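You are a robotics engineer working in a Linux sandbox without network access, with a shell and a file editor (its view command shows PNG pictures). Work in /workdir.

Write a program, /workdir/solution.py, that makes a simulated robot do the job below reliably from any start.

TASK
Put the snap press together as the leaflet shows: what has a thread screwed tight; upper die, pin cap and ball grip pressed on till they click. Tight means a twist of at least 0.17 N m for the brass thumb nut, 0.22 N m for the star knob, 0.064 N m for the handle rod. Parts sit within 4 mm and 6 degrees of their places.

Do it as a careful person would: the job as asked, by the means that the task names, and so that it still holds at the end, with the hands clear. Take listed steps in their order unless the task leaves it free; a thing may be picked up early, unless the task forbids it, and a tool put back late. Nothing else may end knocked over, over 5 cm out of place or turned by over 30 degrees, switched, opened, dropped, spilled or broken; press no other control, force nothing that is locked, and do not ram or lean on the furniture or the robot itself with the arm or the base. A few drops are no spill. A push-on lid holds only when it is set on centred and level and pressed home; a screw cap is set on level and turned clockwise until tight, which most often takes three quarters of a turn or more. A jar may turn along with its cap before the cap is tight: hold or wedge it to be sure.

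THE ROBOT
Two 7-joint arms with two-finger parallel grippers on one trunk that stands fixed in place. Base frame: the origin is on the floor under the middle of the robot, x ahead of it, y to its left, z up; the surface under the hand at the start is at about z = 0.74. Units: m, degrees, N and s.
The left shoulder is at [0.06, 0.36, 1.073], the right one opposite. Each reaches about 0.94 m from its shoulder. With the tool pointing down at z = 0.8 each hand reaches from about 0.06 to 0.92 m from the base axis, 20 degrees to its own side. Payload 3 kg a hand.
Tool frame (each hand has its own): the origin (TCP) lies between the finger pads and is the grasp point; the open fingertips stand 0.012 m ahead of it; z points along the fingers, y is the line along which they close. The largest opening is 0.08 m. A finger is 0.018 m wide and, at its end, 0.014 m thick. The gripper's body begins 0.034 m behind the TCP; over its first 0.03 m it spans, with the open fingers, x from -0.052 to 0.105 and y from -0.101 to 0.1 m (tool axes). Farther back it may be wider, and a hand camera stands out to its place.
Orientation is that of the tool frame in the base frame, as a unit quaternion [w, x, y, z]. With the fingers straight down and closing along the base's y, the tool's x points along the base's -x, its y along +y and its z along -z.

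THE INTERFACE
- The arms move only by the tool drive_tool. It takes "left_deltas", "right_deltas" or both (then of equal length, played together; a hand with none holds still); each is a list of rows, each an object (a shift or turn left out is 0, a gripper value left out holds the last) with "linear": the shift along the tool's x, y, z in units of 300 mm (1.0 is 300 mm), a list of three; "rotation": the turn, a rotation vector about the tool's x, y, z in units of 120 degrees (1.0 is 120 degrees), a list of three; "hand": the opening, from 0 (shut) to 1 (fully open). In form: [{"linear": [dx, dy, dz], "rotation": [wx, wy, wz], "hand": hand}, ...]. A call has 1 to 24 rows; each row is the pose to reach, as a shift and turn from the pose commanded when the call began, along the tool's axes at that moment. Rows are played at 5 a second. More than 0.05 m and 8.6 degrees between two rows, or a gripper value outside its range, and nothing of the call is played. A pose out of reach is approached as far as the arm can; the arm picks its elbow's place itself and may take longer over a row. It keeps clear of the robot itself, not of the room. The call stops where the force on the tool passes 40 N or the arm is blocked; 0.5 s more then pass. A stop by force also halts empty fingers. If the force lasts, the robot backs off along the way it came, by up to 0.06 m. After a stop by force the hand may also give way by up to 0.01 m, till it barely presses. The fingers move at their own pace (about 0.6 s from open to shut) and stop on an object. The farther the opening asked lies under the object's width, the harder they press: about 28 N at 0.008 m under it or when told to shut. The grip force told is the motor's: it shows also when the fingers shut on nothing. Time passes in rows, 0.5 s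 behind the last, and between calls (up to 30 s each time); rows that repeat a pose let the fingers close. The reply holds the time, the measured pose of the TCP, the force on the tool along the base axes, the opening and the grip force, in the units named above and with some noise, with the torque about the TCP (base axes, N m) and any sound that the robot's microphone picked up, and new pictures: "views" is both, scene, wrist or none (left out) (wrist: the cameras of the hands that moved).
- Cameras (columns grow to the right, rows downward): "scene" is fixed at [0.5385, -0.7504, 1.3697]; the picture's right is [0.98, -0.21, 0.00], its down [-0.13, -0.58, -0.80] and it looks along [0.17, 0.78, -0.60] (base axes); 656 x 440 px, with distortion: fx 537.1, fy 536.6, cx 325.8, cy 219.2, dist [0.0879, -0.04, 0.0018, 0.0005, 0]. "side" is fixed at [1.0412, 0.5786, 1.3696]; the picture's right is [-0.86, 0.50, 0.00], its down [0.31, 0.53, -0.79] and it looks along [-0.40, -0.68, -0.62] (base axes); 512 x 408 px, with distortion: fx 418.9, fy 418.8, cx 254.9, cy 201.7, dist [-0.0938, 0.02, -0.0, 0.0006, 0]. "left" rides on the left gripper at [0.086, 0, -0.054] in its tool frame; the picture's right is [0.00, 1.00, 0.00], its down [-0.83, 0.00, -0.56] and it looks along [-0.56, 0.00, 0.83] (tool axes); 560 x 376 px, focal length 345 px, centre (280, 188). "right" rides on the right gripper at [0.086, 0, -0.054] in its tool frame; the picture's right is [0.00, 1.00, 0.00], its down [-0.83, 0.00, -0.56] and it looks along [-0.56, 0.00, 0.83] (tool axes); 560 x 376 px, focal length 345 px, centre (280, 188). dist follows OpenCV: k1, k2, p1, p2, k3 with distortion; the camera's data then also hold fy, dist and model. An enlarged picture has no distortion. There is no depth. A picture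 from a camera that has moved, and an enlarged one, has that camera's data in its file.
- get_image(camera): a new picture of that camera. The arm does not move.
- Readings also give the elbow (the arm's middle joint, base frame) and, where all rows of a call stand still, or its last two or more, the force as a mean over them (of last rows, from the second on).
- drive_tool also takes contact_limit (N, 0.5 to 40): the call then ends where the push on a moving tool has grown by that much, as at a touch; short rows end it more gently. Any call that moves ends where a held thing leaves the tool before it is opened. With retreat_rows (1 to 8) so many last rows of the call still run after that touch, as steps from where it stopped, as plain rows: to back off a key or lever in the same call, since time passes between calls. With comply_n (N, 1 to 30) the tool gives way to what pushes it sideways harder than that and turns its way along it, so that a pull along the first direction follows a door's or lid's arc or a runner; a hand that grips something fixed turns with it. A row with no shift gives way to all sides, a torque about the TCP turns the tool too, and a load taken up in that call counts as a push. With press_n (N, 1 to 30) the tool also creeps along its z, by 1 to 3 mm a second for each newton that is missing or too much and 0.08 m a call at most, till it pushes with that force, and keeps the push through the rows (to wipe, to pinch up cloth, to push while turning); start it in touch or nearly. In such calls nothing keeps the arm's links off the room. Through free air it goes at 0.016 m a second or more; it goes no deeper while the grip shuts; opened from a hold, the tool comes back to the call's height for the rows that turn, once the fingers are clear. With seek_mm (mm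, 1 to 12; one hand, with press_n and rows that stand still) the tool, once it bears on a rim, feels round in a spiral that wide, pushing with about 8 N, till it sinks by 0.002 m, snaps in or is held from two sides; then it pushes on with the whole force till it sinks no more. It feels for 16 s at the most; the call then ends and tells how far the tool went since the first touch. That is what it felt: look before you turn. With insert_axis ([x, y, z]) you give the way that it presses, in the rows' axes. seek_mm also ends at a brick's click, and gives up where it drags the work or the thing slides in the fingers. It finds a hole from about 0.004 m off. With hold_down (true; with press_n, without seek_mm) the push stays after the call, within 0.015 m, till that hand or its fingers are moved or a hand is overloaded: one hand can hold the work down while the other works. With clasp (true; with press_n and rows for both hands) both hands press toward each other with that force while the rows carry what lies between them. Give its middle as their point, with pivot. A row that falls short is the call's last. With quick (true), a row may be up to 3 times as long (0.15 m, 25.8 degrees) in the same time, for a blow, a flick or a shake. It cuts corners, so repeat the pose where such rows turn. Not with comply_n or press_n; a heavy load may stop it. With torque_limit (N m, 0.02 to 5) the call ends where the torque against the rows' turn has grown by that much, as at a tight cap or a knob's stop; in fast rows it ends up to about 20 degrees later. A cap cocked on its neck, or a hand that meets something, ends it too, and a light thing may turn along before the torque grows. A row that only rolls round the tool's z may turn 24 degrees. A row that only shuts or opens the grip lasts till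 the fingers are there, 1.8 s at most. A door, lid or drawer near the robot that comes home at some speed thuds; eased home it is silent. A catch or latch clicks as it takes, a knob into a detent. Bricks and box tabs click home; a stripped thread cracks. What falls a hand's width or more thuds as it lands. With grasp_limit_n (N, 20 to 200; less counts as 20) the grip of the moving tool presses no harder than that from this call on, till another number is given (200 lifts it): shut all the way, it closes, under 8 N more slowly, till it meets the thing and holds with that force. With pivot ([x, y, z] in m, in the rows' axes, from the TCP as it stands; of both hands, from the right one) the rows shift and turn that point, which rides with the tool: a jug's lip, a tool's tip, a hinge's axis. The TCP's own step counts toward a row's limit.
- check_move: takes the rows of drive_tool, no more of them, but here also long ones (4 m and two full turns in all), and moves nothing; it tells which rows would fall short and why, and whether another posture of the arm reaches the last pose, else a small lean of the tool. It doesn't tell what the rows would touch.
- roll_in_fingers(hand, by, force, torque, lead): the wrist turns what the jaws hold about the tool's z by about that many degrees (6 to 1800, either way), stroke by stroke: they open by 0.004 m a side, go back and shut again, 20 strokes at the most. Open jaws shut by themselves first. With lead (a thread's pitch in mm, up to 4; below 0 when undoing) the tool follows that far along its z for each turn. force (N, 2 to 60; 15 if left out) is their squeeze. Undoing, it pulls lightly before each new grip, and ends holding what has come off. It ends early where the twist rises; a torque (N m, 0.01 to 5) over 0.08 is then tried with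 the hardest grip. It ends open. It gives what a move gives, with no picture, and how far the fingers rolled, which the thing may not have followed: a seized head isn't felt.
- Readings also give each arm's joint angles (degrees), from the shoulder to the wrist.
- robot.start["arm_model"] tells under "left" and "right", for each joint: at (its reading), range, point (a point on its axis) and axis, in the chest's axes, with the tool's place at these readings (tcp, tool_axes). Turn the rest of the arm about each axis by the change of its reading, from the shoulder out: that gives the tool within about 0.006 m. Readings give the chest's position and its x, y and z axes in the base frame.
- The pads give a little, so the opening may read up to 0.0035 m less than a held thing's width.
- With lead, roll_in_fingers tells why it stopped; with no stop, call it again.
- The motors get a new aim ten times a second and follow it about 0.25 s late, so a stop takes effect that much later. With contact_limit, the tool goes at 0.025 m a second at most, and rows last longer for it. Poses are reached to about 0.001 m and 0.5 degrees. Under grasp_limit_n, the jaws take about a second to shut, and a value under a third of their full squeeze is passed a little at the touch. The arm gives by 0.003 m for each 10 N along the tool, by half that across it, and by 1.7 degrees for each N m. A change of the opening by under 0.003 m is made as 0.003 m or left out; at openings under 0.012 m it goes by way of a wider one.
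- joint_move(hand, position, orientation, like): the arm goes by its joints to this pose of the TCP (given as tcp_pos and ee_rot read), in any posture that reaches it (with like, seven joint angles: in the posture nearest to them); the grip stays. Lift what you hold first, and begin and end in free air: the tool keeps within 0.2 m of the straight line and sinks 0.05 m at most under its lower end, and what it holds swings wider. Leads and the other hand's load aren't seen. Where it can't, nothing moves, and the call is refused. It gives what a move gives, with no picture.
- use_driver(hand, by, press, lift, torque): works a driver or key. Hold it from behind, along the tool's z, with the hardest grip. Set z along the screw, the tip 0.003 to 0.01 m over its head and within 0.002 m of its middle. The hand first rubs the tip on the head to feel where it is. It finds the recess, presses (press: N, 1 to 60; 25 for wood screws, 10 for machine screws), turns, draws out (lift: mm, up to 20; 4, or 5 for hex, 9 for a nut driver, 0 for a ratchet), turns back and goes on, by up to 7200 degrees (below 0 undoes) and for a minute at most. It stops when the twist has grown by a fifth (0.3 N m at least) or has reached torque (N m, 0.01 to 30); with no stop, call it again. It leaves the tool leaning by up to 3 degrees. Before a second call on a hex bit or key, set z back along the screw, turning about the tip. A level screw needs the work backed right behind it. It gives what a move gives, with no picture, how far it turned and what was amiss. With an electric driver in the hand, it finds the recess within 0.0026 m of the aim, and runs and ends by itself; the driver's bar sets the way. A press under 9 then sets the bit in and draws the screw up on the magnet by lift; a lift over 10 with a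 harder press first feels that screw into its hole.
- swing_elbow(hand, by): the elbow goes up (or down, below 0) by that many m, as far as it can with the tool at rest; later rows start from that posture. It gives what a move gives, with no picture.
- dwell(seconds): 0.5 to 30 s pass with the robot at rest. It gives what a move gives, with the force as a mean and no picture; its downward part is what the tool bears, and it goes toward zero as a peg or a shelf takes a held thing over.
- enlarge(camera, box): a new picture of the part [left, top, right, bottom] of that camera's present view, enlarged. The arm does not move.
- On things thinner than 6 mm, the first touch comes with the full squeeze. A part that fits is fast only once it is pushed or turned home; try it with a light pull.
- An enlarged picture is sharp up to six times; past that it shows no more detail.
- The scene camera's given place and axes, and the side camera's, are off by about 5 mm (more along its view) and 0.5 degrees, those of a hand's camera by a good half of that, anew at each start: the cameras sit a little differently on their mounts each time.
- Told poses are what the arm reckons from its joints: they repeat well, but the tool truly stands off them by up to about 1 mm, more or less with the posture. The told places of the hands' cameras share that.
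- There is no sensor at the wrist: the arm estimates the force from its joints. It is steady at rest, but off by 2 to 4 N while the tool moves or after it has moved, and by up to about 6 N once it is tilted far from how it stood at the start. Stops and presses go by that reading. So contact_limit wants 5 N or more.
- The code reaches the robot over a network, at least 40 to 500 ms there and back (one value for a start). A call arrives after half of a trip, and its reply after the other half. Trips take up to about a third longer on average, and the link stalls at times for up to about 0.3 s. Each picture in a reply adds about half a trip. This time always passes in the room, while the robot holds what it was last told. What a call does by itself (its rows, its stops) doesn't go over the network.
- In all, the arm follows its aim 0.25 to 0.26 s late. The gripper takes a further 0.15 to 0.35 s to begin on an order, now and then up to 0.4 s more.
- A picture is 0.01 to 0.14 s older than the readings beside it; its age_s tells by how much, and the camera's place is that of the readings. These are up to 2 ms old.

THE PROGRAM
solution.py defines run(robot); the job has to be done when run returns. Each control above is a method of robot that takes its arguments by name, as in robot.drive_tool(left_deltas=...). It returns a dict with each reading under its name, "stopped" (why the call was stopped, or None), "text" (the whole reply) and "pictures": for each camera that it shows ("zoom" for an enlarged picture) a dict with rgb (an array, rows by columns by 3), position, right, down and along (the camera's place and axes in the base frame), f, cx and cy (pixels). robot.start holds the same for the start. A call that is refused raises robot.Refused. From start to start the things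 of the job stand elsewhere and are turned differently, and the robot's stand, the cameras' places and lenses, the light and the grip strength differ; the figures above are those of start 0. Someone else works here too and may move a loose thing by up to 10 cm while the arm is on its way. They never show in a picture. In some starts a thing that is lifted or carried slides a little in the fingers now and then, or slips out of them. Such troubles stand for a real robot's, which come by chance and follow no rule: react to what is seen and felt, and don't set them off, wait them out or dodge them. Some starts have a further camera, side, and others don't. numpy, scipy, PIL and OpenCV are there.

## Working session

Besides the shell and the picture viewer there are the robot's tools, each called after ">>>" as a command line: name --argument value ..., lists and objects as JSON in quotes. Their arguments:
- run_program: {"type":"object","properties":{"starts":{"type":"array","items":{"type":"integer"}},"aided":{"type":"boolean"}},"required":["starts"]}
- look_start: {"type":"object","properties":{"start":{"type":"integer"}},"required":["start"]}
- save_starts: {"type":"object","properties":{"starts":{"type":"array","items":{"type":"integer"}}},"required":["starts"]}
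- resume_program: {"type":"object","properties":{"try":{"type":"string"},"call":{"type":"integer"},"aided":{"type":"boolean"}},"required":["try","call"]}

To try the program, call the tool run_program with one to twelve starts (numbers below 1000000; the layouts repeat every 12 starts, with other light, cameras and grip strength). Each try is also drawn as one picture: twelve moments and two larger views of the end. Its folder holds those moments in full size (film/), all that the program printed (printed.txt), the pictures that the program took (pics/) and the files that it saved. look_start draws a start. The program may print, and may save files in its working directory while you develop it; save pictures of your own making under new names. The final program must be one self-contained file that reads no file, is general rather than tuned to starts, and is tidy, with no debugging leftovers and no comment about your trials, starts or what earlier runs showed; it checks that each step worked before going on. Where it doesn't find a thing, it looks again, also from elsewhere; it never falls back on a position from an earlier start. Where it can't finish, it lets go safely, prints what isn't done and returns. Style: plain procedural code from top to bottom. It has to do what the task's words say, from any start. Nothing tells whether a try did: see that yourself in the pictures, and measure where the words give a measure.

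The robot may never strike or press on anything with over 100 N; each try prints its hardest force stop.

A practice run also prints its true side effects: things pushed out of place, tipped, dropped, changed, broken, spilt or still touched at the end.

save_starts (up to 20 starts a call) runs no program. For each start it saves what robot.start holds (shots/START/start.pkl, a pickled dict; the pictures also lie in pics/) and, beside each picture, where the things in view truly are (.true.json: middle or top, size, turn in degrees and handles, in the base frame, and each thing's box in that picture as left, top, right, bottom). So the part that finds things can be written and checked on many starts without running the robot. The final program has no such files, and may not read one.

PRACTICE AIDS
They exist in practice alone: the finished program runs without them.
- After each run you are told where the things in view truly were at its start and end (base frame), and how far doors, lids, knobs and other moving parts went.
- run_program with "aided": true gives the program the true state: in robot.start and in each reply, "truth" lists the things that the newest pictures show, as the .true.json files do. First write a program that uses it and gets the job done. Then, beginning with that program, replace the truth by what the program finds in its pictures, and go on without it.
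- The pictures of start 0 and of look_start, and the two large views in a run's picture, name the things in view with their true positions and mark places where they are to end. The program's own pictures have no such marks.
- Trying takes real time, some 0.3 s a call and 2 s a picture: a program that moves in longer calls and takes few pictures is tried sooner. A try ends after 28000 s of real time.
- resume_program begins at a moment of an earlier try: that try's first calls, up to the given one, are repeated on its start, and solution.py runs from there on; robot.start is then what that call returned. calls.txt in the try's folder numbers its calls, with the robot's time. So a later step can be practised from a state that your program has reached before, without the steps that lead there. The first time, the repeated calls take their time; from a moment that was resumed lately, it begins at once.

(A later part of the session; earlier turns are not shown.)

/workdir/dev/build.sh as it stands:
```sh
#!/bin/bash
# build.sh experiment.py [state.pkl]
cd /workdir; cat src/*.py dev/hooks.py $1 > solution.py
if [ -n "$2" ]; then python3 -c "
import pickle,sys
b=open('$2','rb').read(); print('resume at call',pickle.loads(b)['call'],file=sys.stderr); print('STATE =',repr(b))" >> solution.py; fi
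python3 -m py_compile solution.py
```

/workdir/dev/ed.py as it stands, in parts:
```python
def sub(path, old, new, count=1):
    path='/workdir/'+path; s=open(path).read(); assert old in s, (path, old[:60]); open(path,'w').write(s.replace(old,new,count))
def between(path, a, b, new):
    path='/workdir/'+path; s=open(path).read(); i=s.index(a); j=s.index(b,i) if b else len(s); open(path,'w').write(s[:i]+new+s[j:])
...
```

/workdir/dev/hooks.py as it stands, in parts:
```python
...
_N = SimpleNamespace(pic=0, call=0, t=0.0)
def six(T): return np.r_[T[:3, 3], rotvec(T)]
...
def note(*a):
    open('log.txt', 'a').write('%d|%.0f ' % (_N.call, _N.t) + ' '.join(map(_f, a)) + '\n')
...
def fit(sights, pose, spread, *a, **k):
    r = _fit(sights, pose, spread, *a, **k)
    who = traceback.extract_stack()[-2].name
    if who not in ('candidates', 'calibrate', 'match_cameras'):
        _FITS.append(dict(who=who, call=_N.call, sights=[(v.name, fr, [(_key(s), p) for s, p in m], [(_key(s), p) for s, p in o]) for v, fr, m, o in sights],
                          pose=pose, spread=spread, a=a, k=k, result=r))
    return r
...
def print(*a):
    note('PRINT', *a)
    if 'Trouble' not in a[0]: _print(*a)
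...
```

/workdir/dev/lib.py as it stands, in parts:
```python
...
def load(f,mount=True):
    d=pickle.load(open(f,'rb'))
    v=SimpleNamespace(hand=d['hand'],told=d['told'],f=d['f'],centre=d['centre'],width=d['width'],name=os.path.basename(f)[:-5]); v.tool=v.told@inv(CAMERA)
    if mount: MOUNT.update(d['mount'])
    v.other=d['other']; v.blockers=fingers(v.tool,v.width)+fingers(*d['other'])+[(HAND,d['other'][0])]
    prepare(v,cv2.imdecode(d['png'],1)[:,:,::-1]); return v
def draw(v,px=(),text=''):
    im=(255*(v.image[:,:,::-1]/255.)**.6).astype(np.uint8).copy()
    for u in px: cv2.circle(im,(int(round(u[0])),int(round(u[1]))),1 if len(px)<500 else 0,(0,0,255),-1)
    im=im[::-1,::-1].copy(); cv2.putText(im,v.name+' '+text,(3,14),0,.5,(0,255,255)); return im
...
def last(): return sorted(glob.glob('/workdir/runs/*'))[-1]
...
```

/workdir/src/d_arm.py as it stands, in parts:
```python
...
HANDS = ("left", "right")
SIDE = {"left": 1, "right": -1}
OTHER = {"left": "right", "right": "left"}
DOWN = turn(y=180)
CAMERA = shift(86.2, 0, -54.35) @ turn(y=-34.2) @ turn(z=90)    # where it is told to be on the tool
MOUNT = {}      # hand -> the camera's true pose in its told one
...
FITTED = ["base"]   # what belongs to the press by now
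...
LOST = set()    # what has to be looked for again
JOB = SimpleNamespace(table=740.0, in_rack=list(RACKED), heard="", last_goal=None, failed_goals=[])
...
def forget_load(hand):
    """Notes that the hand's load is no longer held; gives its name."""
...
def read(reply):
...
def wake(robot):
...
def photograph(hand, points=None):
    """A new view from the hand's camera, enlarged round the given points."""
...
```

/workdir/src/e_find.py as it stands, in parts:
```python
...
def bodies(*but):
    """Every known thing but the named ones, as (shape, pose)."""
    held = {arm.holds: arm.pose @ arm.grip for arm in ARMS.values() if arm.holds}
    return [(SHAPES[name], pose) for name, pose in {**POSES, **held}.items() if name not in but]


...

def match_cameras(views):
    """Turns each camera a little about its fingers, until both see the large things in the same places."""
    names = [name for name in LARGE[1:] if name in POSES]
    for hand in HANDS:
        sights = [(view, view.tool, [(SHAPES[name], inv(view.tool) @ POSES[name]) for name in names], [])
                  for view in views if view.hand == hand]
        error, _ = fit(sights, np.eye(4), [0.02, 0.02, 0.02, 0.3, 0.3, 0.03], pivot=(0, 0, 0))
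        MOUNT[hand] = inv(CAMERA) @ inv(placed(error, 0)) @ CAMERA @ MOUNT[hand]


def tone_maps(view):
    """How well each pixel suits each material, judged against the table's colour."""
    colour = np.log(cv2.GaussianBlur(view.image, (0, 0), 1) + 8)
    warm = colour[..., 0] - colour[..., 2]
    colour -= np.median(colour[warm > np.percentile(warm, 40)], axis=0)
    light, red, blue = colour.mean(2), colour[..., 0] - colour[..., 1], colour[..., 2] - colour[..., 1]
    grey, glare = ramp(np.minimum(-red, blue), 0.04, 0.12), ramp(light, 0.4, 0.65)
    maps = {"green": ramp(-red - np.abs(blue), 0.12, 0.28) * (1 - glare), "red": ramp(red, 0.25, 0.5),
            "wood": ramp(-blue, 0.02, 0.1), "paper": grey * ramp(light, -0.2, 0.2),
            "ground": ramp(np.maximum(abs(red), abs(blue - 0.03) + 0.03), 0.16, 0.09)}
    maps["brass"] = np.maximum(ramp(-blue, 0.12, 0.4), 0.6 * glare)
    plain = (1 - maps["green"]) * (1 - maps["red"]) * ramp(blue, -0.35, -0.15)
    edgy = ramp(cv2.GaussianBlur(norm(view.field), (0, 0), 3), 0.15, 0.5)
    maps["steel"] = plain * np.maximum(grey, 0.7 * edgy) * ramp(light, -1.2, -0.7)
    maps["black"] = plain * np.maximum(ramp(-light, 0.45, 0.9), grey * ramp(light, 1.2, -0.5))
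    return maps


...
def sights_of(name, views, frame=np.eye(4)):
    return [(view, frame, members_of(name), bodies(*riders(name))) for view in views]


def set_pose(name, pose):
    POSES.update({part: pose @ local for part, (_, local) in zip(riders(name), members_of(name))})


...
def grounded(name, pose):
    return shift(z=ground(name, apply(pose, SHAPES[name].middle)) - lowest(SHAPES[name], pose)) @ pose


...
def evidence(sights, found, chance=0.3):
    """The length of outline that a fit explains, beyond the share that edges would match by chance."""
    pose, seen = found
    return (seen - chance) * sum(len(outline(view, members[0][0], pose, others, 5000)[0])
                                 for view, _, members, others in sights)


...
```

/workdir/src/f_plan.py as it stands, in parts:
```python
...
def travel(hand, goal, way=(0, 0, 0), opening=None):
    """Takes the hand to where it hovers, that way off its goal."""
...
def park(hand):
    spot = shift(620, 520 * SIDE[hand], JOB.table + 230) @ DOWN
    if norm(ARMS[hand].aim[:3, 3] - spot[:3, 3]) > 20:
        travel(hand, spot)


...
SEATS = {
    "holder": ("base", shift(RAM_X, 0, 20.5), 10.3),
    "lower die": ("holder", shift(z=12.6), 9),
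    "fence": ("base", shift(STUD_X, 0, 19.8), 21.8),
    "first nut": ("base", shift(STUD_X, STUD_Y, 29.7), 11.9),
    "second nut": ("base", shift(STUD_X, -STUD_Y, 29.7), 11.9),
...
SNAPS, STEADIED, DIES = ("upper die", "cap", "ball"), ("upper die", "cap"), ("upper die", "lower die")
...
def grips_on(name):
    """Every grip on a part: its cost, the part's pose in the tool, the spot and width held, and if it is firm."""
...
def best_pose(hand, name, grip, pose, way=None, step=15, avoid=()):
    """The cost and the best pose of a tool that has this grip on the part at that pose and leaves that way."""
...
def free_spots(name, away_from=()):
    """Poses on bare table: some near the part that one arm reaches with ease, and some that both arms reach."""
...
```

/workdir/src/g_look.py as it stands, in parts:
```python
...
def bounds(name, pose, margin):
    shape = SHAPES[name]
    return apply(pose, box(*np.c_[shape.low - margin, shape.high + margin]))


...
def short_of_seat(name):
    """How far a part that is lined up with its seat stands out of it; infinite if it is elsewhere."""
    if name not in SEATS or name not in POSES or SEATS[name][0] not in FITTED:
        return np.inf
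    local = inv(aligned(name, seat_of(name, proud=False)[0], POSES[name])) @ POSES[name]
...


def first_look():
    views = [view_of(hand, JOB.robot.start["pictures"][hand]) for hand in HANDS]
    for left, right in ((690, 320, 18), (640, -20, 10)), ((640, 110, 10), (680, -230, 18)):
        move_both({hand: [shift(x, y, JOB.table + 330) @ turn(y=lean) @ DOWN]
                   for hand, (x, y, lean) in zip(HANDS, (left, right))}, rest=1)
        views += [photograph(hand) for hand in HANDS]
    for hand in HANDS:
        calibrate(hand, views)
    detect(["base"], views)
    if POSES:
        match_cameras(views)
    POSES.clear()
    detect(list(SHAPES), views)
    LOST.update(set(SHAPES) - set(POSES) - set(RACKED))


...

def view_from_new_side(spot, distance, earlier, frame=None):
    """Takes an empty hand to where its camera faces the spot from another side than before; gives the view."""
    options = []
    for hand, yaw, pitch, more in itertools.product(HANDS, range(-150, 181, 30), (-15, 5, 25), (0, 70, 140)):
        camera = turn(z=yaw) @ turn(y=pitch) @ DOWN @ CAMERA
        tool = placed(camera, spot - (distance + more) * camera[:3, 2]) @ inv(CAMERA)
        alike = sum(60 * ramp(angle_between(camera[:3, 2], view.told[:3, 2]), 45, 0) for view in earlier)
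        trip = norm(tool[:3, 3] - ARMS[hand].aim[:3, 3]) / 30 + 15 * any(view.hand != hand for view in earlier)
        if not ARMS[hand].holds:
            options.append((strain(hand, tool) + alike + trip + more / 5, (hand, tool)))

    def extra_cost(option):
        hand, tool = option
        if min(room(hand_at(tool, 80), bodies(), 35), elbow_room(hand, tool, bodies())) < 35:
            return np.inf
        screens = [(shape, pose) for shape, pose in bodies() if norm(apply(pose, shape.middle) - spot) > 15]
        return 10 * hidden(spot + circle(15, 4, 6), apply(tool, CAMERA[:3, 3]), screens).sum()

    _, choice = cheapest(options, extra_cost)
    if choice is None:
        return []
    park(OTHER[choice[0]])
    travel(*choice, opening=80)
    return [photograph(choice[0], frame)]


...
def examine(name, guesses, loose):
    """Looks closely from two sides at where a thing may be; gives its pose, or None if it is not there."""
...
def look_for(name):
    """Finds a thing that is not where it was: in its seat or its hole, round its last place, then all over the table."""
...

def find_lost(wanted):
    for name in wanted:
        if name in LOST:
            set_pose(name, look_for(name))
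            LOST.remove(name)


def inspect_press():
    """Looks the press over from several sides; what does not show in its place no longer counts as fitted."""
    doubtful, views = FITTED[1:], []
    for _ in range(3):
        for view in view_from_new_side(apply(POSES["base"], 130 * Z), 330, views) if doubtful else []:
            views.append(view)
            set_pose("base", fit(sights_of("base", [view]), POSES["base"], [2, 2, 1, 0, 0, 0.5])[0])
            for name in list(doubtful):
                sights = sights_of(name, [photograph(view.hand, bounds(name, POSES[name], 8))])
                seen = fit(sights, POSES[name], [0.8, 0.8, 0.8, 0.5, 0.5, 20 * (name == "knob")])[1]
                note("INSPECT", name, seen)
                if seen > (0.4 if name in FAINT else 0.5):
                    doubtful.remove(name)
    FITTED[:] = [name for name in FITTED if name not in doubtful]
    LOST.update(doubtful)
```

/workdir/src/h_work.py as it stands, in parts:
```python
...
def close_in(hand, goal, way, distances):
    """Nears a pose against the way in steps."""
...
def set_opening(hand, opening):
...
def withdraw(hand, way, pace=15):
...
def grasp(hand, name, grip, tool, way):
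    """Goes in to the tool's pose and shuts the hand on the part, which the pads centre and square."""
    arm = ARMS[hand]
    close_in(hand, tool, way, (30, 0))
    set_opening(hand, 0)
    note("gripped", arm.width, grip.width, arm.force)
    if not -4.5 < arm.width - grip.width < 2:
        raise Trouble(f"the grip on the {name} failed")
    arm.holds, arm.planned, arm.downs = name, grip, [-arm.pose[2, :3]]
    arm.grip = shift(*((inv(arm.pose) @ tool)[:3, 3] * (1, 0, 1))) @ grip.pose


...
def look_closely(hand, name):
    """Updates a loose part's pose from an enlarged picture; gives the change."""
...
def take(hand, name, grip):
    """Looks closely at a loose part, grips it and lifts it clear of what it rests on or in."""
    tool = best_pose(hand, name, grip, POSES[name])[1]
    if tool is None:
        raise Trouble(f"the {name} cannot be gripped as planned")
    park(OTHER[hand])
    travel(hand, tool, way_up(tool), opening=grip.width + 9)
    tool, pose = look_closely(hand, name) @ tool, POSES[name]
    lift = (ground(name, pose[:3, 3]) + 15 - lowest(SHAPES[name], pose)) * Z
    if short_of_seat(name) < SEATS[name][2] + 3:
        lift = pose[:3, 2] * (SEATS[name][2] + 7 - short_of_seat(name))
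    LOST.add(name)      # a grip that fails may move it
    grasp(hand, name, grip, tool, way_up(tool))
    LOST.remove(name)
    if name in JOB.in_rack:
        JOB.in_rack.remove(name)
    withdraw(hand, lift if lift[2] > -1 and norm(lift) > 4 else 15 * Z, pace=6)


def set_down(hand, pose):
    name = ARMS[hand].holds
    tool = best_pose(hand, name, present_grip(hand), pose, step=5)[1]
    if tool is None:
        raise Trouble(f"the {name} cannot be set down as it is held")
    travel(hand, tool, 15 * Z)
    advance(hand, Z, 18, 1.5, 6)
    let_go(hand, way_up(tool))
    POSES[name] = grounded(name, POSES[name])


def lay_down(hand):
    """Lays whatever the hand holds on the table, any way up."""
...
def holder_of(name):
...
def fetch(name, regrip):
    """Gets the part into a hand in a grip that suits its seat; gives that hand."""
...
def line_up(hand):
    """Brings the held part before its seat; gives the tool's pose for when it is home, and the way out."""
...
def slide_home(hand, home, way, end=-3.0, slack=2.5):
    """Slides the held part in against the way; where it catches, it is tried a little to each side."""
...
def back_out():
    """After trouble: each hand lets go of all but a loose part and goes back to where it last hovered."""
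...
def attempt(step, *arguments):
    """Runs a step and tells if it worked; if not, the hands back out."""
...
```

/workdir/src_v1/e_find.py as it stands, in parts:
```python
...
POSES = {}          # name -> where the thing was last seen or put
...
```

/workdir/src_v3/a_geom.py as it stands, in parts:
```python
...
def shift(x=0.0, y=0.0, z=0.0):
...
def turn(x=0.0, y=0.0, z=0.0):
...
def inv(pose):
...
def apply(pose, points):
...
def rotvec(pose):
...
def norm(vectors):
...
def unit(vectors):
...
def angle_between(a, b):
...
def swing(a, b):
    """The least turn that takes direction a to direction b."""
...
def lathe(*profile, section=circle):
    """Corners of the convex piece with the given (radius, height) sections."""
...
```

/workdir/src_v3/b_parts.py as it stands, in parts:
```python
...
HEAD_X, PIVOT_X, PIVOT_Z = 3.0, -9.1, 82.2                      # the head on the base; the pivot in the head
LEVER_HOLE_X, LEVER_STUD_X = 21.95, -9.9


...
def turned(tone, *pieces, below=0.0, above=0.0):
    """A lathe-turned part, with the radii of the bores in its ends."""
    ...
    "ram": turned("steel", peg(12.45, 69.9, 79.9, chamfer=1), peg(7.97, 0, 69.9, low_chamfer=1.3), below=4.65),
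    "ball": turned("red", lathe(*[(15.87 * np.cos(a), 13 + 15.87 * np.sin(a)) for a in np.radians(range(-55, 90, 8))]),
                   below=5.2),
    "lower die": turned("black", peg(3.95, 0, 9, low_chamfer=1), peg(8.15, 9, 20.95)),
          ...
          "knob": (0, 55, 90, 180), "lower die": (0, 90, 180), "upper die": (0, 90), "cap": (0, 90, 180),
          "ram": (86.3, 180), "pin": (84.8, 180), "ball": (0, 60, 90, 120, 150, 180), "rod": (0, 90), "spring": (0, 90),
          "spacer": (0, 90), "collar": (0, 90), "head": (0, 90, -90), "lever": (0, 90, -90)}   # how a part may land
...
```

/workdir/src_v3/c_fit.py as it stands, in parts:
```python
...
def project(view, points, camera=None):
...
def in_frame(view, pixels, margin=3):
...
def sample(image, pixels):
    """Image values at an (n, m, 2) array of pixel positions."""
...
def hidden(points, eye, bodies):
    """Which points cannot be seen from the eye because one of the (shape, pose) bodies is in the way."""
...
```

View /workdir/pics/m1.png

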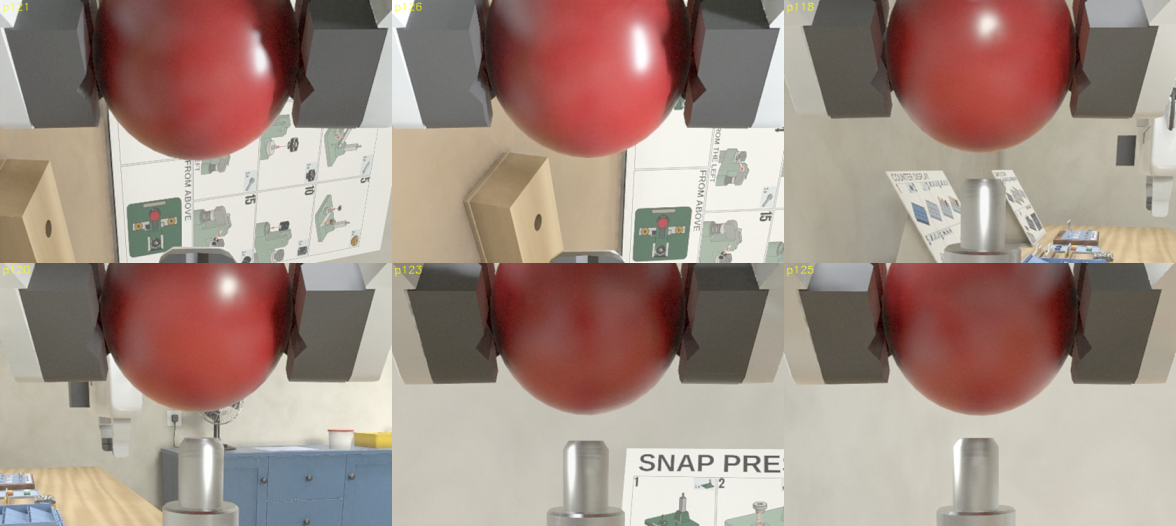

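```bash
cd /workdir; cp -r src src_v4; cat dev/ed.py; cat > /tmp/e.py <<'E'
exec(open('/workdir/dev/ed.py').read())
between(E,'def match_cameras(views):','def tone_maps(view):','''def level_camera(hand, views):
    """Turns the camera a little about its fingers, until it sees the press stand upright."""
    tilts, weights = [np.zeros(3)], [100 ** 2]
    for view in [view for view in views if view.hand == hand]:
        sights = sights_of("base", [view])
        found = fit(sights, POSES["base"], [3, 3, 2, 0.7, 0.7, 0.7])
        found = fit(sights, found[0], [1, 1, 1, 0.4, 0.4, 0.4])
        tilts.append(rotvec(swing(found[0][:3, 2], Z)) @ view.tool[:3, :3])
        weights.append(max(0, evidence(sights, found)) ** 2)
    note("level", hand, np.array(tilts).round(2).tolist(), np.sqrt(weights))
    MOUNT[hand] = inv(CAMERA) @ turn(*np.average(tilts, 0, weights)) @ CAMERA @ MOUNT[hand]


''')
sub(G,'''    if POSES:
        match_cameras(views)
''','''    for hand in HANDS * ("base" in POSES):
        level_camera(hand, views)
''')
sub(H,'close_in(hand, tool, way, (30, 0))','close_in(hand, tool, way, (30, 4, 0))')
sub(G,'def view_from_new_side(spot, distance, earlier, frame=None):','def view_from_new_side(spot, distance, earlier, frame=None, pitches=(-15, 5, 25)):')
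sub(G,'range(-150, 181, 30), (-15, 5, 25), (0, 70, 140))','range(-150, 181, 30), pitches, (0, 70, 140))')
E
python3 /tmp/e.py; sed -i "s/'match_cameras'/'level_camera'/" dev/hooks.py; grep -n -A3 "def level_camera" src/e_find.py | head -3; grep -c "def tone_maps" src/e_find.py
cat > dev/ball.py <<'E'

def work(robot):
    wake(robot); first_look()
    rng=np.random.default_rng(int(POSES['base'][0,3]*10))
    for k in range(6):
        try:
            pose=POSES['ball']; c=apply(pose,13*Z)
            POSES['ball']=shift(*c)@shift(z=-13)
            hand='right' if c[1]<50 else 'left'
            grip=min(grips_on('ball'),key=lambda g:g.cost+best_pose(hand,'ball',g,POSES['ball'])[0])
            tool=best_pose(hand,'ball',grip,POSES['ball'])[1]
            park(OTHER[hand]); travel(hand,tool,48*Z,opening=45)
            tool=look_closely(hand,'ball')@tool
            grasp(hand,'ball',grip,tool,48*Z); withdraw(hand,20*Z)
            s=SIDE[hand]
            goal=shift(650,470*s,740+rng.uniform(35,70))@turn(z=rng.uniform(-40,40))@turn(y=rng.uniform(20,50))@DOWN
            travel(hand,goal); forget_load(hand); set_opening(hand,50); withdraw(hand,60*Z); robot.dwell(seconds=3)
            POSES['ball']=look_for('ball')
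            frame,views=bounds('ball',POSES['ball'],4),[]
            for _ in range(5):
                views+=view_from_new_side(frame.mean(0),190,views,frame,(-30,))
                note('BALL',k,views[-1].name,six(POSES['ball']),[t for t in _N.last.get('truth',[]) if 'ball' in t['name']])
            pickle.dump(dict(POSES=POSES,views=[v.name for v in views],truth=_N.last.get('truth')),open('ball%d.pkl'%k,'wb'))
        except Trouble as t:
            note('TROUBLE',t); back_out()
            for h in HANDS: attempt(lay_down,h)
            POSES['ball']=look_for('ball')
E
dev/build.sh dev/ball.py
```

```text
def sub(path, old, new, count=1):
    path='/workdir/'+path; s=open(path).read(); assert old in s, (path, old[:60]); open(path,'w').write(s.replace(old,new,count))
def between(path, a, b, new):
    path='/workdir/'+path; s=open(path).read(); i=s.index(a); j=s.index(b,i) if b else len(s); open(path,'w').write(s[:i]+new+s[j:])
A,B,C,D,E,F,G,H=['src/%s.py'%n for n in 'a_geom b_parts c_fit d_arm e_find f_plan g_look h_work'.split()]
27:def level_camera(hand, views):
28-    """Turns the camera a little about its fingers, until it sees the press stand upright."""
29-    tilts, weights = [np.zeros(3)], [100 ** 2]
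1
```

>>> run_program --starts '[146,136,147,153]' --aided true

```text
start 146: the program ran to its end; ended at 602 s after 420 calls; force stops 0; side effects: none; picture: runs/040_start146/film.png
truly, at the start (base frame, m): press base middle [0.742, 0.014, 0.818], turned -75.0 degrees; die holder middle [0.717, -0.163, 0.75], turned -62.0 degrees; cupped lower die middle [0.861, -0.202, 0.767], turned -111.0 degrees; cloth fence middle [0.568, -0.131, 0.745], turned -84.0 degrees; square spacer middle [0.805, 0.157, 0.757], turned -120.0 degrees; press head middle [0.636, 0.172, 0.787], turned -74.0 degrees; clamp collar middle [0.91, 0.154, 0.744], turned -123.0 degrees; return spring middle [0.821, 0.271, 0.752], turned -113.0 degrees; press ram middle [0.874, 0.28, 0.78], turned -57.0 degrees; lever block middle [0.6, 0.265, 0.758], turned -99.0 degrees; pivot pin middle [0.829, -0.286, 0.772], turned -111.0 degrees; brass thumb nut middle [0.635, -0.164, 0.747], turned -70.0 degrees; brass thumb nut middle [0.634, -0.215, 0.747], turned -104.0 degrees; star knob middle [0.836, 0.218, 0.75], turned -71.0 degrees; brass upper die middle [0.845, -0.244, 0.769], turned -111.0 degrees; pin cap middle [0.699, -0.337, 0.747], turned -57.0 degrees
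truly, at the end (base frame, m): press base middle [0.742, 0.014, 0.818], turned -75.0 degrees; die holder middle [0.717, -0.163, 0.75], turned -62.0 degrees; cupped lower die middle [0.861, -0.202, 0.767], turned -111.0 degrees; cloth fence middle [0.568, -0.131, 0.745], turned -84.0 degrees; square spacer middle [0.805, 0.157, 0.757], turned -120.0 degrees; press head middle [0.636, 0.172, 0.787], turned -74.0 degrees; clamp collar middle [0.91, 0.154, 0.744], turned -123.0 degrees; return spring middle [0.821, 0.271, 0.752], turned -113.0 degrees; press ram middle [0.874, 0.28, 0.78], turned -57.0 degrees; lever block middle [0.6, 0.265, 0.758], turned -99.0 degrees; pivot pin middle [0.829, -0.286, 0.772], turned -111.0 degrees; brass thumb nut middle [0.635, -0.164, 0.747], turned -70.0 degrees; brass thumb nut middle [0.634, -0.215, 0.747], turned -104.0 degrees; star knob middle [0.836, 0.218, 0.75], turned -71.0 degrees; brass upper die middle [0.845, -0.244, 0.769], turned -111.0 degrees; pin cap middle [0.699, -0.337, 0.747], turned -57.0 degrees

start 136: the program ran to its end; ended at 514 s after 368 calls; force stops 0; side effects: none; picture: runs/040_start136/film.png
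truly, at the start (base frame, m): press base middle [0.73, -0.012, 0.818], turned -78.0 degrees; die holder middle [0.749, -0.168, 0.75], turned -61.0 degrees; cupped lower die middle [0.83, -0.189, 0.767], turned -92.0 degrees; cloth fence middle [0.581, -0.272, 0.745], turned -94.0 degrees; square spacer middle [0.872, 0.101, 0.757], turned -79.0 degrees; press head middle [0.644, 0.165, 0.787], turned -68.0 degrees; clamp collar middle [0.88, 0.175, 0.744], turned -107.0 degrees; return spring middle [0.811, 0.183, 0.752], turned -109.0 degrees; press ram middle [0.688, 0.323, 0.78], turned -117.0 degrees; lever block middle [0.651, 0.246, 0.758], turned -112.0 degrees; pivot pin middle [0.827, -0.279, 0.772], turned -92.0 degrees; brass thumb nut middle [0.565, -0.067, 0.747], turned -99.0 degrees; brass thumb nut middle [0.646, -0.151, 0.747], turned -125.0 degrees; star knob middle [0.879, 0.278, 0.75], turned -95.0 degrees; brass upper die middle [0.828, -0.234, 0.769], turned -92.0 degrees; pin cap middle [0.702, -0.289, 0.747], turned -90.0 degrees
truly, at the end (base frame, m): press base middle [0.73, -0.012, 0.818], turned -78.0 degrees; die holder middle [0.749, -0.168, 0.75], turned -61.0 degrees; cupped lower die middle [0.83, -0.189, 0.767], turned -92.0 degrees; cloth fence middle [0.581, -0.272, 0.745], turned -94.0 degrees; square spacer middle [0.872, 0.101, 0.757], turned -79.0 degrees; press head middle [0.644, 0.165, 0.787], turned -68.0 degrees; clamp collar middle [0.88, 0.175, 0.744], turned -107.0 degrees; return spring middle [0.811, 0.183, 0.752], turned -109.0 degrees; press ram middle [0.688, 0.323, 0.78], turned -117.0 degrees; lever block middle [0.651, 0.246, 0.758], turned -112.0 degrees; pivot pin middle [0.827, -0.279, 0.772],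 turned -92.0 degrees; brass thumb nut middle [0.565, -0.067, 0.747], turned -99.0 degrees; brass thumb nut middle [0.646, -0.151, 0.747], turned -125.0 degrees; star knob middle [0.879, 0.278, 0.75], turned -95.0 degrees; brass upper die middle [0.828, -0.234, 0.769], turned -92.0 degrees; pin cap middle [0.702, -0.289, 0.747], turned -90.0 degrees

start 147: the program ran to its end; ended at 591 s after 393 calls; force stops 0; side effects: none; picture: runs/040_start147/film.png
truly, at the start (base frame, m): press base middle [0.742, 0.099, 0.818], turned -91.0 degrees; die holder middle [0.867, -0.023, 0.75], turned -98.0 degrees; cupped lower die middle [0.805, -0.115, 0.767], turned -76.0 degrees; cloth fence middle [0.594, -0.087, 0.745], turned -96.0 degrees; square spacer middle [0.923, 0.209, 0.757], turned -76.0 degrees; press head middle [0.668, 0.244, 0.787], turned -88.0 degrees; clamp collar middle [0.93, 0.336, 0.744], turned -62.0 degrees; return spring middle [0.804, 0.308, 0.752], turned -122.0 degrees; press ram middle [0.685, 0.348, 0.78], turned -88.0 degrees; lever block middle [0.62, 0.348, 0.758], turned -99.0 degrees; pivot pin middle [0.827, -0.202, 0.772], turned -76.0 degrees; brass thumb nut middle [0.776, -0.022, 0.747], turned -91.0 degrees; brass thumb nut middle [0.717, -0.18, 0.747], turned -98.0 degrees; star knob middle [0.767, 0.413, 0.75], turned -122.0 degrees; brass upper die middle [0.816, -0.159, 0.769], turned -76.0 degrees; pin cap middle [0.548, -0.114, 0.747], turned -88.0 degrees
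truly, at the end (base frame, m): press base middle [0.742, 0.099, 0.818], turned -91.0 degrees; die holder middle [0.867, -0.023, 0.75], turned -98.0 degrees; cupped lower die middle [0.805, -0.115, 0.767], turned -76.0 degrees; cloth fence middle [0.594, -0.087, 0.745], turned -96.0 degrees; square spacer middle [0.923, 0.209, 0.757], turned -76.0 degrees; press head middle [0.668, 0.244, 0.787], turned -88.0 degrees; clamp collar middle [0.93, 0.336, 0.744], turned -62.0 degrees; return spring middle [0.804, 0.308, 0.752], turned -122.0 degrees; press ram middle [0.685, 0.348, 0.78], turned -88.0 degrees; lever block middle [0.62, 0.348, 0.758], turned -99.0 degrees; pivot pin middle [0.827, -0.202, 0.772], turned -76.0 degrees; brass thumb nut middle [0.776, -0.022, 0.747], turned -91.0 degrees; brass thumb nut middle [0.717, -0.18, 0.747], turned -98.0 degrees; star knob middle [0.767, 0.413, 0.75], turned -122.0 degrees; brass upper die middle [0.816, -0.159, 0.769], turned -76.0 degrees; pin cap middle [0.548, -0.114, 0.747], turned -88.0 degrees

start 153: the program ran to its end; ended at 566 s after 396 calls; force stops 0; side effects: none; picture: runs/040_start153/film.png
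truly, at the start (base frame, m): press base middle [0.806, 0.129, 0.818], turned -89.0 degrees; die holder middle [0.791, -0.085, 0.75], turned -70.0 degrees; cupped lower die middle [0.86, -0.102, 0.767], turned -92.0 degrees; cloth fence middle [0.593, -0.167, 0.745], turned -105.0 degrees; square spacer middle [0.854, 0.245, 0.757], turned -87.0 degrees; press head middle [0.625, 0.177, 0.787], turned -80.0 degrees; clamp collar middle [0.932, 0.232, 0.744], turned -111.0 degrees; return spring middle [0.842, 0.302, 0.752], turned -120.0 degrees; press ram middle [0.661, 0.323, 0.78], turned -122.0 degrees; lever block middle [0.634, 0.249, 0.758], turned -63.0 degrees; pivot pin middle [0.857, -0.192, 0.772], turned -92.0 degrees; brass thumb nut middle [0.68, -0.033, 0.747], turned -72.0 degrees; brass thumb nut middle [0.711, -0.175, 0.747], turned -85.0 degrees; star knob middle [0.694, 0.443, 0.75], turned -73.0 degrees; brass upper die middle [0.859, -0.147, 0.769], turned -92.0 degrees; pin cap middle [0.766, -0.197, 0.747], turned -110.0 degrees
truly, at the end (base frame, m): press base middle [0.806, 0.129, 0.818], turned -89.0 degrees; die holder middle [0.791, -0.085, 0.75], turned -70.0 degrees; cupped lower die middle [0.86, -0.102, 0.767], turned -92.0 degrees; cloth fence middle [0.593, -0.167, 0.745], turned -105.0 degrees; square spacer middle [0.854, 0.245, 0.757], turned -87.0 degrees; press head middle [0.625, 0.177, 0.787], turned -80.0 degrees; clamp collar middle [0.932, 0.232, 0.744], turned -111.0 degrees; return spring middle [0.842, 0.302, 0.752], turned -120.0 degrees; press ram middle [0.661, 0.323, 0.78], turned -122.0 degrees; lever block middle [0.634, 0.249, 0.758], turned -63.0 degrees; pivot pin middle [0.857, -0.192, 0.772],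 turned -92.0 degrees; brass thumb nut middle [0.68, -0.033, 0.747], turned -72.0 degrees; brass thumb nut middle [0.711, -0.175, 0.747], turned -85.0 degrees; star knob middle [0.694, 0.443, 0.75], turned -73.0 degrees; brass upper die middle [0.859, -0.147, 0.769], turned -92.0 degrees; pin cap middle [0.766, -0.197, 0.747], turned -110.0 degrees
```

```bash
cd /workdir; export OMP_NUM_THREADS=1; grep -h -E "TROUBLE|Error" runs/040*/log.txt | cut -c1-100; grep -h " level " runs/040_start1[34]6/log.txt; cat > /tmp/t.py <<'E'
exec(open('/workdir/dev/lib.py').read())
ims=[]
for d in sorted(glob.glob('/workdir/runs/040*')):
    for f in sorted(glob.glob(d+'/ball*.pkl')):
        b=pickle.load(open(f,'rb')); t=[t for t in b['truth'] or [] if 'ball' in t['name']]
        p=b['POSES']['ball']
        print(f[-13:],[(x['centre'],x['yaw'],x['tilt']) for x in t],apply(p,13*Z),p[:3,2])
        if len(ims)<60: ims+=[draw(load(d+'/%s.view'%n))[48:328,140:420] for n in b['views']]
ims=[cv2.resize(i,(130,130),interpolation=cv2.INTER_AREA) for i in ims]
cv2.imwrite('/workdir/pics/m1.png',np.vstack([np.hstack(ims[i:i+10]) for i in range(0,60,10)]))
E
python3 /tmp/t.py
```

```text
219|318 TROUBLE the ball is not where it was
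6|7 level left ((0.00 0.00 0.00) (-0.09 -0.63 0.00) (0.20 -0.67 0.06) (-0.22 -0.33 -0.04)) [100.   338.04 159.48 479.62]
6|7 level right ((0.00 0.00 0.00) (0.00 0.00 0.00) (-0.12 0.04 -0.02) (-0.17 -0.08 -0.05)) [100.     0.   443.75 526.52]
6|5 level left ((0.00 0.00 0.00) (-0.09 -0.16 0.00) (0.20 -0.33 0.06) (-0.16 -0.02 -0.03)) [100.   310.   244.48 502.36]
6|5 level right ((0.00 0.00 0.00) (-0.07 -0.40 0.00) (-0.14 -0.32 -0.02) (-0.08 -0.32 -0.03)) [100.   332.85 411.76 451.08]
136/ball0.pkl [] [ 689.07 -463.92  755.87] [-0.77  0.39  0.5 ]
136/ball1.pkl [] [ 596.22 -443.99  752.59] [-0.02 -0.87  0.5 ]
136/ball2.pkl [] [ 639.79 -473.52  752.57] [-0.44 -0.75  0.5 ]
136/ball4.pkl [] [ 694.58 -478.28  755.87] [-0.03 -0.87  0.5 ]
136/ball5.pkl [] [ 647.78 -470.52  753.  ] [0. 0. 1.]
146/ball0.pkl [] [ 677.18 -466.19  755.87] [-0.76 -0.41  0.5 ]
146/ball1.pkl [] [ 650.05 -469.28  753.  ] [0. 0. 1.]
146/ball2.pkl [] [ 685.67 -471.83  752.79] [-0.77  0.4   0.5 ]
146/ball3.pkl [] [ 578.76 -464.78  755.87] [-0.51 -0.7   0.5 ]
146/ball4.pkl [] [ 646.68 -477.16  755.87] [-0.42 -0.76  0.5 ]
146/ball5.pkl [] [ 653.35 -472.41  753.  ] [0. 0. 1.]
147/ball0.pkl [] [ 689.45 -487.88  755.87] [-0.01 -0.87  0.5 ]
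147/ball1.pkl [] [ 639.65 -458.36  755.87] [-0.88  0.47 -0.  ]
147/ball2.pkl [] [ 643.76 -419.41  755.87] [-0.   -0.87  0.5 ]
147/ball3.pkl [] [ 630.32 -471.61  755.87] [ 0.  0. -1.]
147/ball4.pkl [] [ 635.53 -466.5   753.  ] [ 0. -0.  1.]
147/ball5.pkl [] [ 636.94 -475.08  755.87] [-0. -0. -1.]
153/ball0.pkl [] [ 592.46 -511.52  751.72] [ 0.36  0.79 -0.5 ]
153/ball1.pkl [] [ 661.71 -466.78  755.87] [-0.52 -0.69  0.5 ]
153/ball2.pkl [] [ 604.88 -448.13  755.87] [ 0.43 -0.75  0.5 ]
153/ball3.pkl [] [ 652.82 -485.55  755.87] [ 0.01 -0.87  0.5 ]
153/ball4.pkl [] [ 624.01 -471.18  755.87] [-0.59 -0.64  0.5 ]
153/ball5.pkl [] [ 648.49 -471.89  755.87] [ 0.  0. -1.]
```

View /workdir/pics/m1.png

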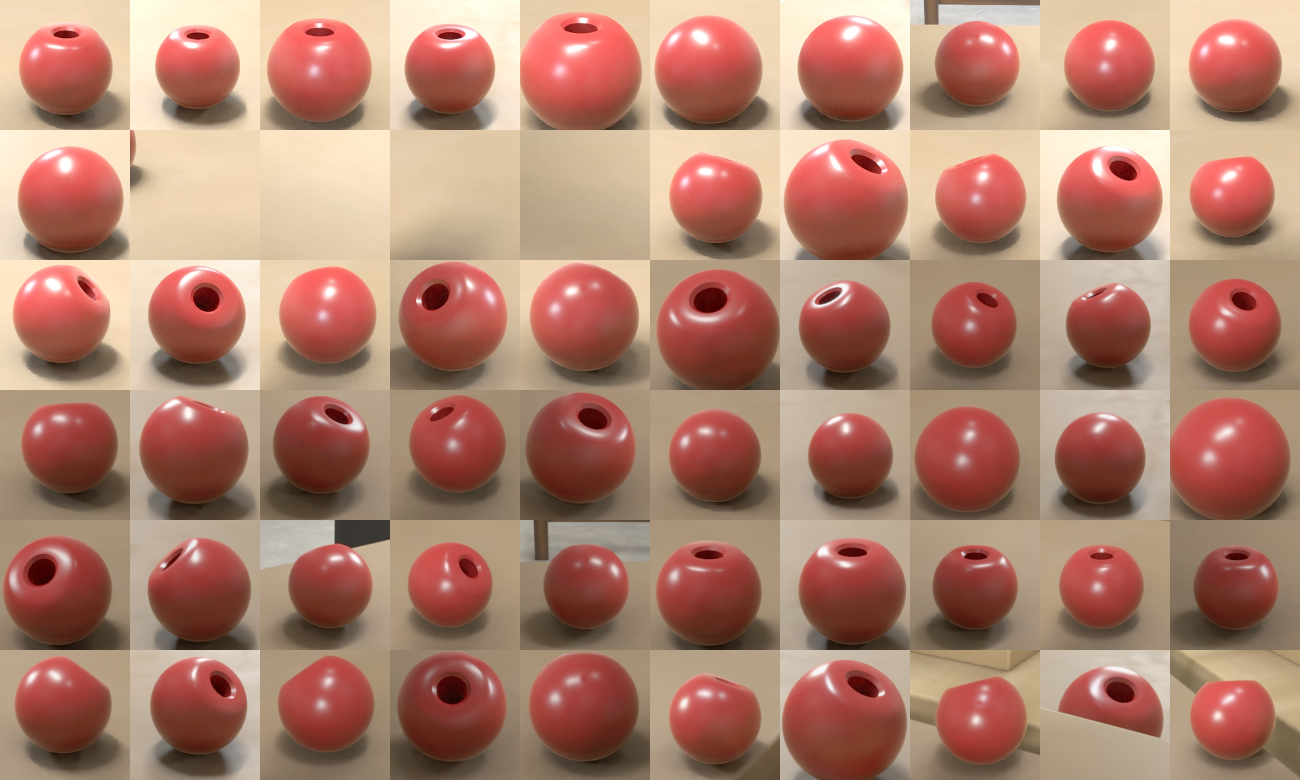

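```bash
cd /workdir; export OMP_NUM_THREADS=1; cat > /tmp/t.py <<'E'
exec(open('/workdir/dev/lib.py').read())
def hole_in(view, pose):
    pose, seen = fit(sights_of("ball", [view]), pose, [3, 3, 2, 0, 0, 0])
    middle = apply(pose, 13 * Z)
    ways = unit(np.random.default_rng(0).normal(size=(8000, 3)))
    ways = ways[ways @ unit(view.told[:3, 3] - middle) > 0.25]
    ways = ways[~hidden(middle + 12.5 * ways, view.told[:3, 3], view.blockers + bodies("ball"))]
    red = cv2.GaussianBlur(view.image[..., 0], (0, 0), 1.5)
    size = int(10 * view.f / norm(view.told[:3, 3] - middle))
    shade = red / cv2.morphologyEx(red, cv2.MORPH_CLOSE, np.ones((size, size)))
    pixels = project(view, middle + 12.5 * ways)
    dark = ways[in_frame(view, pixels) & (sample(shade, pixels[None])[0] < 0.6)]
    return seen, middle, dark
for d in sorted(glob.glob('/workdir/runs/040*')):
    for f in sorted(glob.glob(d+'/ball*.pkl')):
        b=pickle.load(open(f,'rb')); POSES.clear(); POSES.update(b['POSES'])
        p=shift(*apply(POSES['ball'],13*Z))@shift(z=-13)
        out=[]
        for n in b['views']:
            seen,m,dark=hole_in(load(d+'/%s.view'%n),p)
            w=unit(dark.sum(0))
            out.append('%.1f %s %3d %s'%(seen,(m-apply(p,13*Z)*(1,1,0)-740*Z).round().astype(int),len(dark),'t%3.0f a%4.0f'%(angle_between(w,Z),np.degrees(np.arctan2(w[1],w[0]))) if len(dark) else ''))
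        print(f[-13:-4],' | '.join(out))
E
python3 /tmp/t.py | sed 's/  */ /g'
```

```text
136/ball0 0.8 [ 0 0 15] 128 t 0 a-170 | 0.8 [ 0 0 15] 135 t 2 a 150 | 0.8 [ 0 0 15] 125 t 1 a-136 | 0.8 [ 0 0 15] 128 t 1 a-156 | 0.8 [ 0 0 15] 130 t 1 a-105
136/ball1 0.9 [ 0 -1 13] 0 | 0.9 [ 0 0 13] 0 | 0.9 [ 0 1 13] 0 | 0.9 [-1 1 13] 0 | 0.9 [ 0 0 13] 0 
136/ball2 0.9 [ 0 -1 13] 0 | 0.1 [ 2 4 17] 26 t 75 a 136 | 0.0 [-7 -4 15] 0 | 0.1 [-4 -4 14] 0 | 0.1 [-7 -2 23] 0 
136/ball4 0.7 [ 0 0 16] 0 | 0.8 [ 0 -1 16] 162 t 25 a -11 | 0.7 [-1 0 16] 0 | 0.9 [ 0 -1 16] 269 t 23 a -2 | 0.7 [-1 0 16] 0 
136/ball5 0.8 [ 0 0 16] 127 t 38 a -38 | 0.9 [ 1 0 16] 332 t 38 a -34 | 0.8 [-1 1 16] 0 | 0.9 [ 0 0 15] 271 t 39 a -39 | 0.7 [ 0 0 15] 0 
146/ball0 0.9 [ 0 0 16] 328 t 23 a 173 | 0.8 [ 0 -1 15] 180 t 25 a-176 | 0.9 [ 0 1 16] 223 t 24 a-170 | 0.7 [ 0 0 15] 30 t 25 a-162 | 0.8 [ 0 1 16] 252 t 24 a-175
146/ball1 0.6 [ 0 0 15] 0 | 0.7 [ 0 -1 16] 0 | 0.8 [ 0 -1 15] 230 t 27 a 44 | 0.8 [ 0 0 16] 171 t 26 a 38 | 0.8 [ 1 0 16] 318 t 26 a 55
146/ball2 0.8 [ 0 0 13] 0 | 0.8 [ 0 0 13] 0 | 0.9 [ 0 1 13] 0 | 0.8 [ 0 -1 13] 0 | 0.9 [-1 1 13] 0 
146/ball3 0.9 [-1 0 15] 356 t 38 a 168 | 0.7 [ 0 0 15] 54 t 41 a 180 | 0.7 [ 0 0 16] 0 | 0.9 [ 0 1 16] 262 t 40 a 177 | 0.7 [ 0 0 15] 0 
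146/ball4 0.8 [-1 0 15] 142 t 1 a 134 | 0.8 [ 0 -1 15] 143 t 1 a 147 | 0.7 [ 0 0 14] 138 t 1 a 178 | 0.8 [ 0 1 15] 122 t 1 a -94 | 0.8 [ 1 0 15] 136 t 1 a 173
146/ball5 0.6 [ 0 0 16] 0 | 0.9 [ 0 -1 16] 285 t 39 a 6 | 0.7 [ 0 1 16] 0 | 0.8 [ 1 0 16] 307 t 38 a 0 | 0.7 [-1 0 15] 0 
147/ball0 0.6 [-1 0 16] 0 | 0.9 [ 0 -1 16] 223 t 25 a -22 | 0.7 [ 0 0 16] 0 | 0.5 [ 0 0 16] 554 t 45 a -16 | 0.6 [-1 0 16] 0 
147/ball1 0.9 [-1 0 16] 242 t 57 a -85 | 0.8 [ 0 -1 15] 304 t 56 a -88 | 0.9 [ 1 -1 16] 296 t 56 a -94 | 0.8 [ 0 0 16] 0 | 0.7 [ 0 0 16] 7 t 56 a -87
147/ball2 0.7 [ 0 0 16] 0 | 0.8 [ 0 0 15] 0 | 0.6 [ 0 0 15] 0 | 0.9 [ 0 0 15] 235 t 42 a 118 | 0.8 [-1 1 16] 236 t 43 a 112
147/ball3 0.7 [ 0 0 15] 140 t 1 a 147 | 0.7 [ 0 0 15] 128 t 2 a 147 | 0.7 [ 0 0 15] 134 t 1 a-179 | 0.7 [ 0 1 15] 121 t 1 a-115 | 0.7 [ 0 0 15] 130 t 1 a-161
147/ball4 0.8 [ 0 0 15] 141 t 1 a 150 | 0.7 [ 0 -1 15] 131 t 2 a 133 | 0.7 [ 1 0 15] 132 t 1 a 167 | 0.7 [ 0 0 15] 125 t 1 a-141 | 0.7 [ 0 1 15] 126 t 1 a-173
147/ball5 0.7 [ 0 0 15] 141 t 1 a 150 | 0.7 [ 0 0 15] 122 t 1 a 149 | 0.7 [ 1 0 15] 137 t 1 a-178 | 0.7 [ 0 0 15] 123 t 1 a-127 | 0.7 [ 0 1 15] 128 t 1 a-172
153/ball0 0.9 [-1 -1 12] 324 t 52 a-112 | 0.9 [ 0 -1 12] 346 t 54 a-121 | 0.7 [ 1 -1 12] 51 t 51 a-114 | 0.7 [ 0 0 12] 0 | 0.7 [ 1 0 12] 35 t127 a 33
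153/ball1 0.7 [-1 -1 16] 0 | 0.9 [ 0 -1 16] 359 t 38 a -37 | 0.9 [ 0 0 16] 305 t 38 a -47 | 0.7 [ 0 0 16] 0 | 0.7 [-1 0 16] 0 
153/ball2 0.7 [-1 -1 16] 0 | 0.9 [ 0 -1 16] 0 | 0.9 [-1 1 16] 53 t105 a 141 | 0.8 [ 1 0 16] 0 | 0.8 [-1 -1 16] 88 t103 a 152
153/ball3 0.7 [-1 -1 16] 10 t 22 a 100 | 0.8 [ 0 -1 16] 0 | 0.6 [ 1 -1 16] 0 | 0.9 [ 0 1 16] 236 t 26 a 90 | 0.8 [-1 0 16] 232 t 27 a 87
153/ball4 0.8 [ 0 -1 16] 185 t 26 a-176 | 0.9 [-1 -1 16] 345 t 23 a 171 | 0.7 [ 0 0 16] 0 | 0.9 [-1 1 16] 218 t 24 a-174 | 0.6 [ 1 0 15] 0 
153/ball5 0.7 [-1 0 15] 145 t 3 a 159 | 0.8 [ 0 0 15] 139 t 1 a 74 | 0.8 [ 0 1 15] 127 t 1 a-154 | 0.7 [ 1 0 15] 136 t 1 a 173 | 0.8 [-1 0 15] 126 t 1 a 126
```

```bash
cd /workdir; cat > /tmp/e.py <<'E'
exec(open('/workdir/dev/ed.py').read())
sub(B,'"ball": (0, 60, 90, 120, 150, 180)','"ball": (0, 90, 180)')
sub(B,'LEVER_HOLE_X, LEVER_STUD_X = 21.95, -9.9\n','LEVER_HOLE_X, LEVER_STUD_X, BALL_Z = 21.95, -9.9, 13.0\n')
sub(B,'''    "ball": turned("red", lathe(*[(15.87 * np.cos(a), 13 + 15.87 * np.sin(a)) for a in np.radians(range(-55, 90, 8))]),
                   below=5.2),''','''    "ball": turned("red", lathe(*[(15.87 * np.cos(a), BALL_Z + 15.87 * np.sin(a))
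                                  for a in np.radians(range(-55, 90, 8))]), below=5.2),''')
sub(G,'''def find_lost(wanted):
    for name in wanted:
        if name in LOST:
            set_pose(name, look_for(name))
''','''def find_hole(pose):
    """The loose ball's pose by its hole, a dark spot; if that shows from no side, the ball stands on it."""
    middle, frame, views = apply(pose, BALL_Z * Z), bounds("ball", pose, 4), []
    ways = unit(np.random.default_rng(0).normal(size=(8000, 3)))
    for pitch in 25, -30, -30, -30, -30:
        for view in view_from_new_side(middle, 190, views, frame, [pitch]):
            views.append(view)
            shown, seen = fit(sights_of("ball", [view]), pose, [2, 2, 2, 0, 0, 0])
            points, eye = apply(shown, BALL_Z * Z) + 12.5 * ways, view.told[:3, 3]
            red, size = cv2.GaussianBlur(view.image[..., 0], (0, 0), 1.5), int(10 * view.f / norm(eye - middle))
            shade = red / (cv2.morphologyEx(red, cv2.MORPH_CLOSE, np.ones((size, size))) + 1)
            dark = (sample(1 - shade, project(view, points)[None])[0] > 0.4) & (ways @ unit(eye - middle) > 0.25)
            dark &= ~hidden(points, eye, view.blockers + bodies("ball"))
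            note("hole", seen, dark.sum(), unit(ways[dark].sum(0)))
            if seen > 0.45 and dark.sum() > 50:
                return grounded("ball", shift(*middle) @ swing(-Z, ways[dark].sum(0)) @ shift(z=-BALL_Z))
    return grounded("ball", shift(*middle))


def find_lost(wanted):
    for name in wanted:
        if name in LOST:
            set_pose(name, look_for(name))
            if name == "ball" and short_of_seat(name) == np.inf:
                set_pose(name, find_hole(POSES[name]))
''')
between(G,'def inspect_press():',None,'''def inspect_press():
    """Looks over the parts that no other part locks in; one that does not show no longer counts as fitted."""
    doubtful, views = [name for name in FITTED if name in DIES + SNAPS], []
    for _ in range(4):
        for view in view_from_new_side(apply(POSES["base"], 130 * Z), 330, views, None, [-15]) if doubtful else []:
            views.append(view)
            set_pose("base", fit(sights_of("base", [view]), POSES["base"], [2, 2, 1, 0, 0, 0.5])[0])
            for name in list(doubtful):
                sights = sights_of(name, [photograph(view.hand, bounds(name, POSES[name], 8))])
                seen = fit(sights, POSES[name], [0.8, 0.8, 0.8, 0.5, 0.5, 0])[1]
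                note("INSPECT", name, seen)
                if seen > 0.47:
                    doubtful.remove(name)
    FITTED[:] = [name for name in FITTED if name not in doubtful]
    LOST.update(doubtful)
''')
sub(H,'''    """Looks closely at a loose part, grips it and lifts it clear of what it rests on or in."""
''','''    """Looks closely at a loose part, grips it and lifts it clear of what it rests on or in."""
    find_lost([name])
''')
sub(H,'''    POSES[name] = grounded(name, POSES[name])
''','''    POSES[name] = grounded(name, POSES[name])
    if name == "ball":      # it may roll
        LOST.add(name)
''')
E
python3 /tmp/e.py
cat > dev/ball.py <<'E'

def work(robot):
    wake(robot); first_look()
    rng=np.random.default_rng(int(POSES['base'][0,3]*10))
    POSES['rod']=examine('rod',[POSES['rod']],False); JOB.in_rack.remove('rod')
    SEATS['rod']=('base',inv(POSES['base'])@POSES['rod'],10); FITTED.append('rod')
    global carriers_of
    carriers_of=lambda name:['rod']
    for k in range(4):
        for count in range(4):
            try:
                find_lost(['ball'])
                hand=fetch('ball',count==2)
                if k:
                    home,way=line_up(hand); slide_home(hand,home,way,end=6,slack=8); note('BALL IN',k,count)
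                    withdraw(hand,30*Z,pace=4)
                break
            except Trouble as t:
                note('TROUBLE',t); back_out()
        hand=holder_of('ball')
        if hand and k<3:
            spot=free_spots('ball',[POSES['rod'][:2,3]])[0]
            goal=shift(max(spot[0,3],620),spot[1,3],740+rng.uniform(45,60))@turn(z=rng.uniform(-20,20))@turn(y=rng.uniform(35,50))@DOWN
            try: travel(hand,goal)
            except Trouble as t: note('setup',t); travel(hand,shift(620,430*SIDE[hand],800)@turn(y=40)@DOWN)
            forget_load(hand); set_opening(hand,50); withdraw(hand,60*Z); LOST.add('ball')
E
dev/build.sh dev/ball.py
```

```text
(no output)
```

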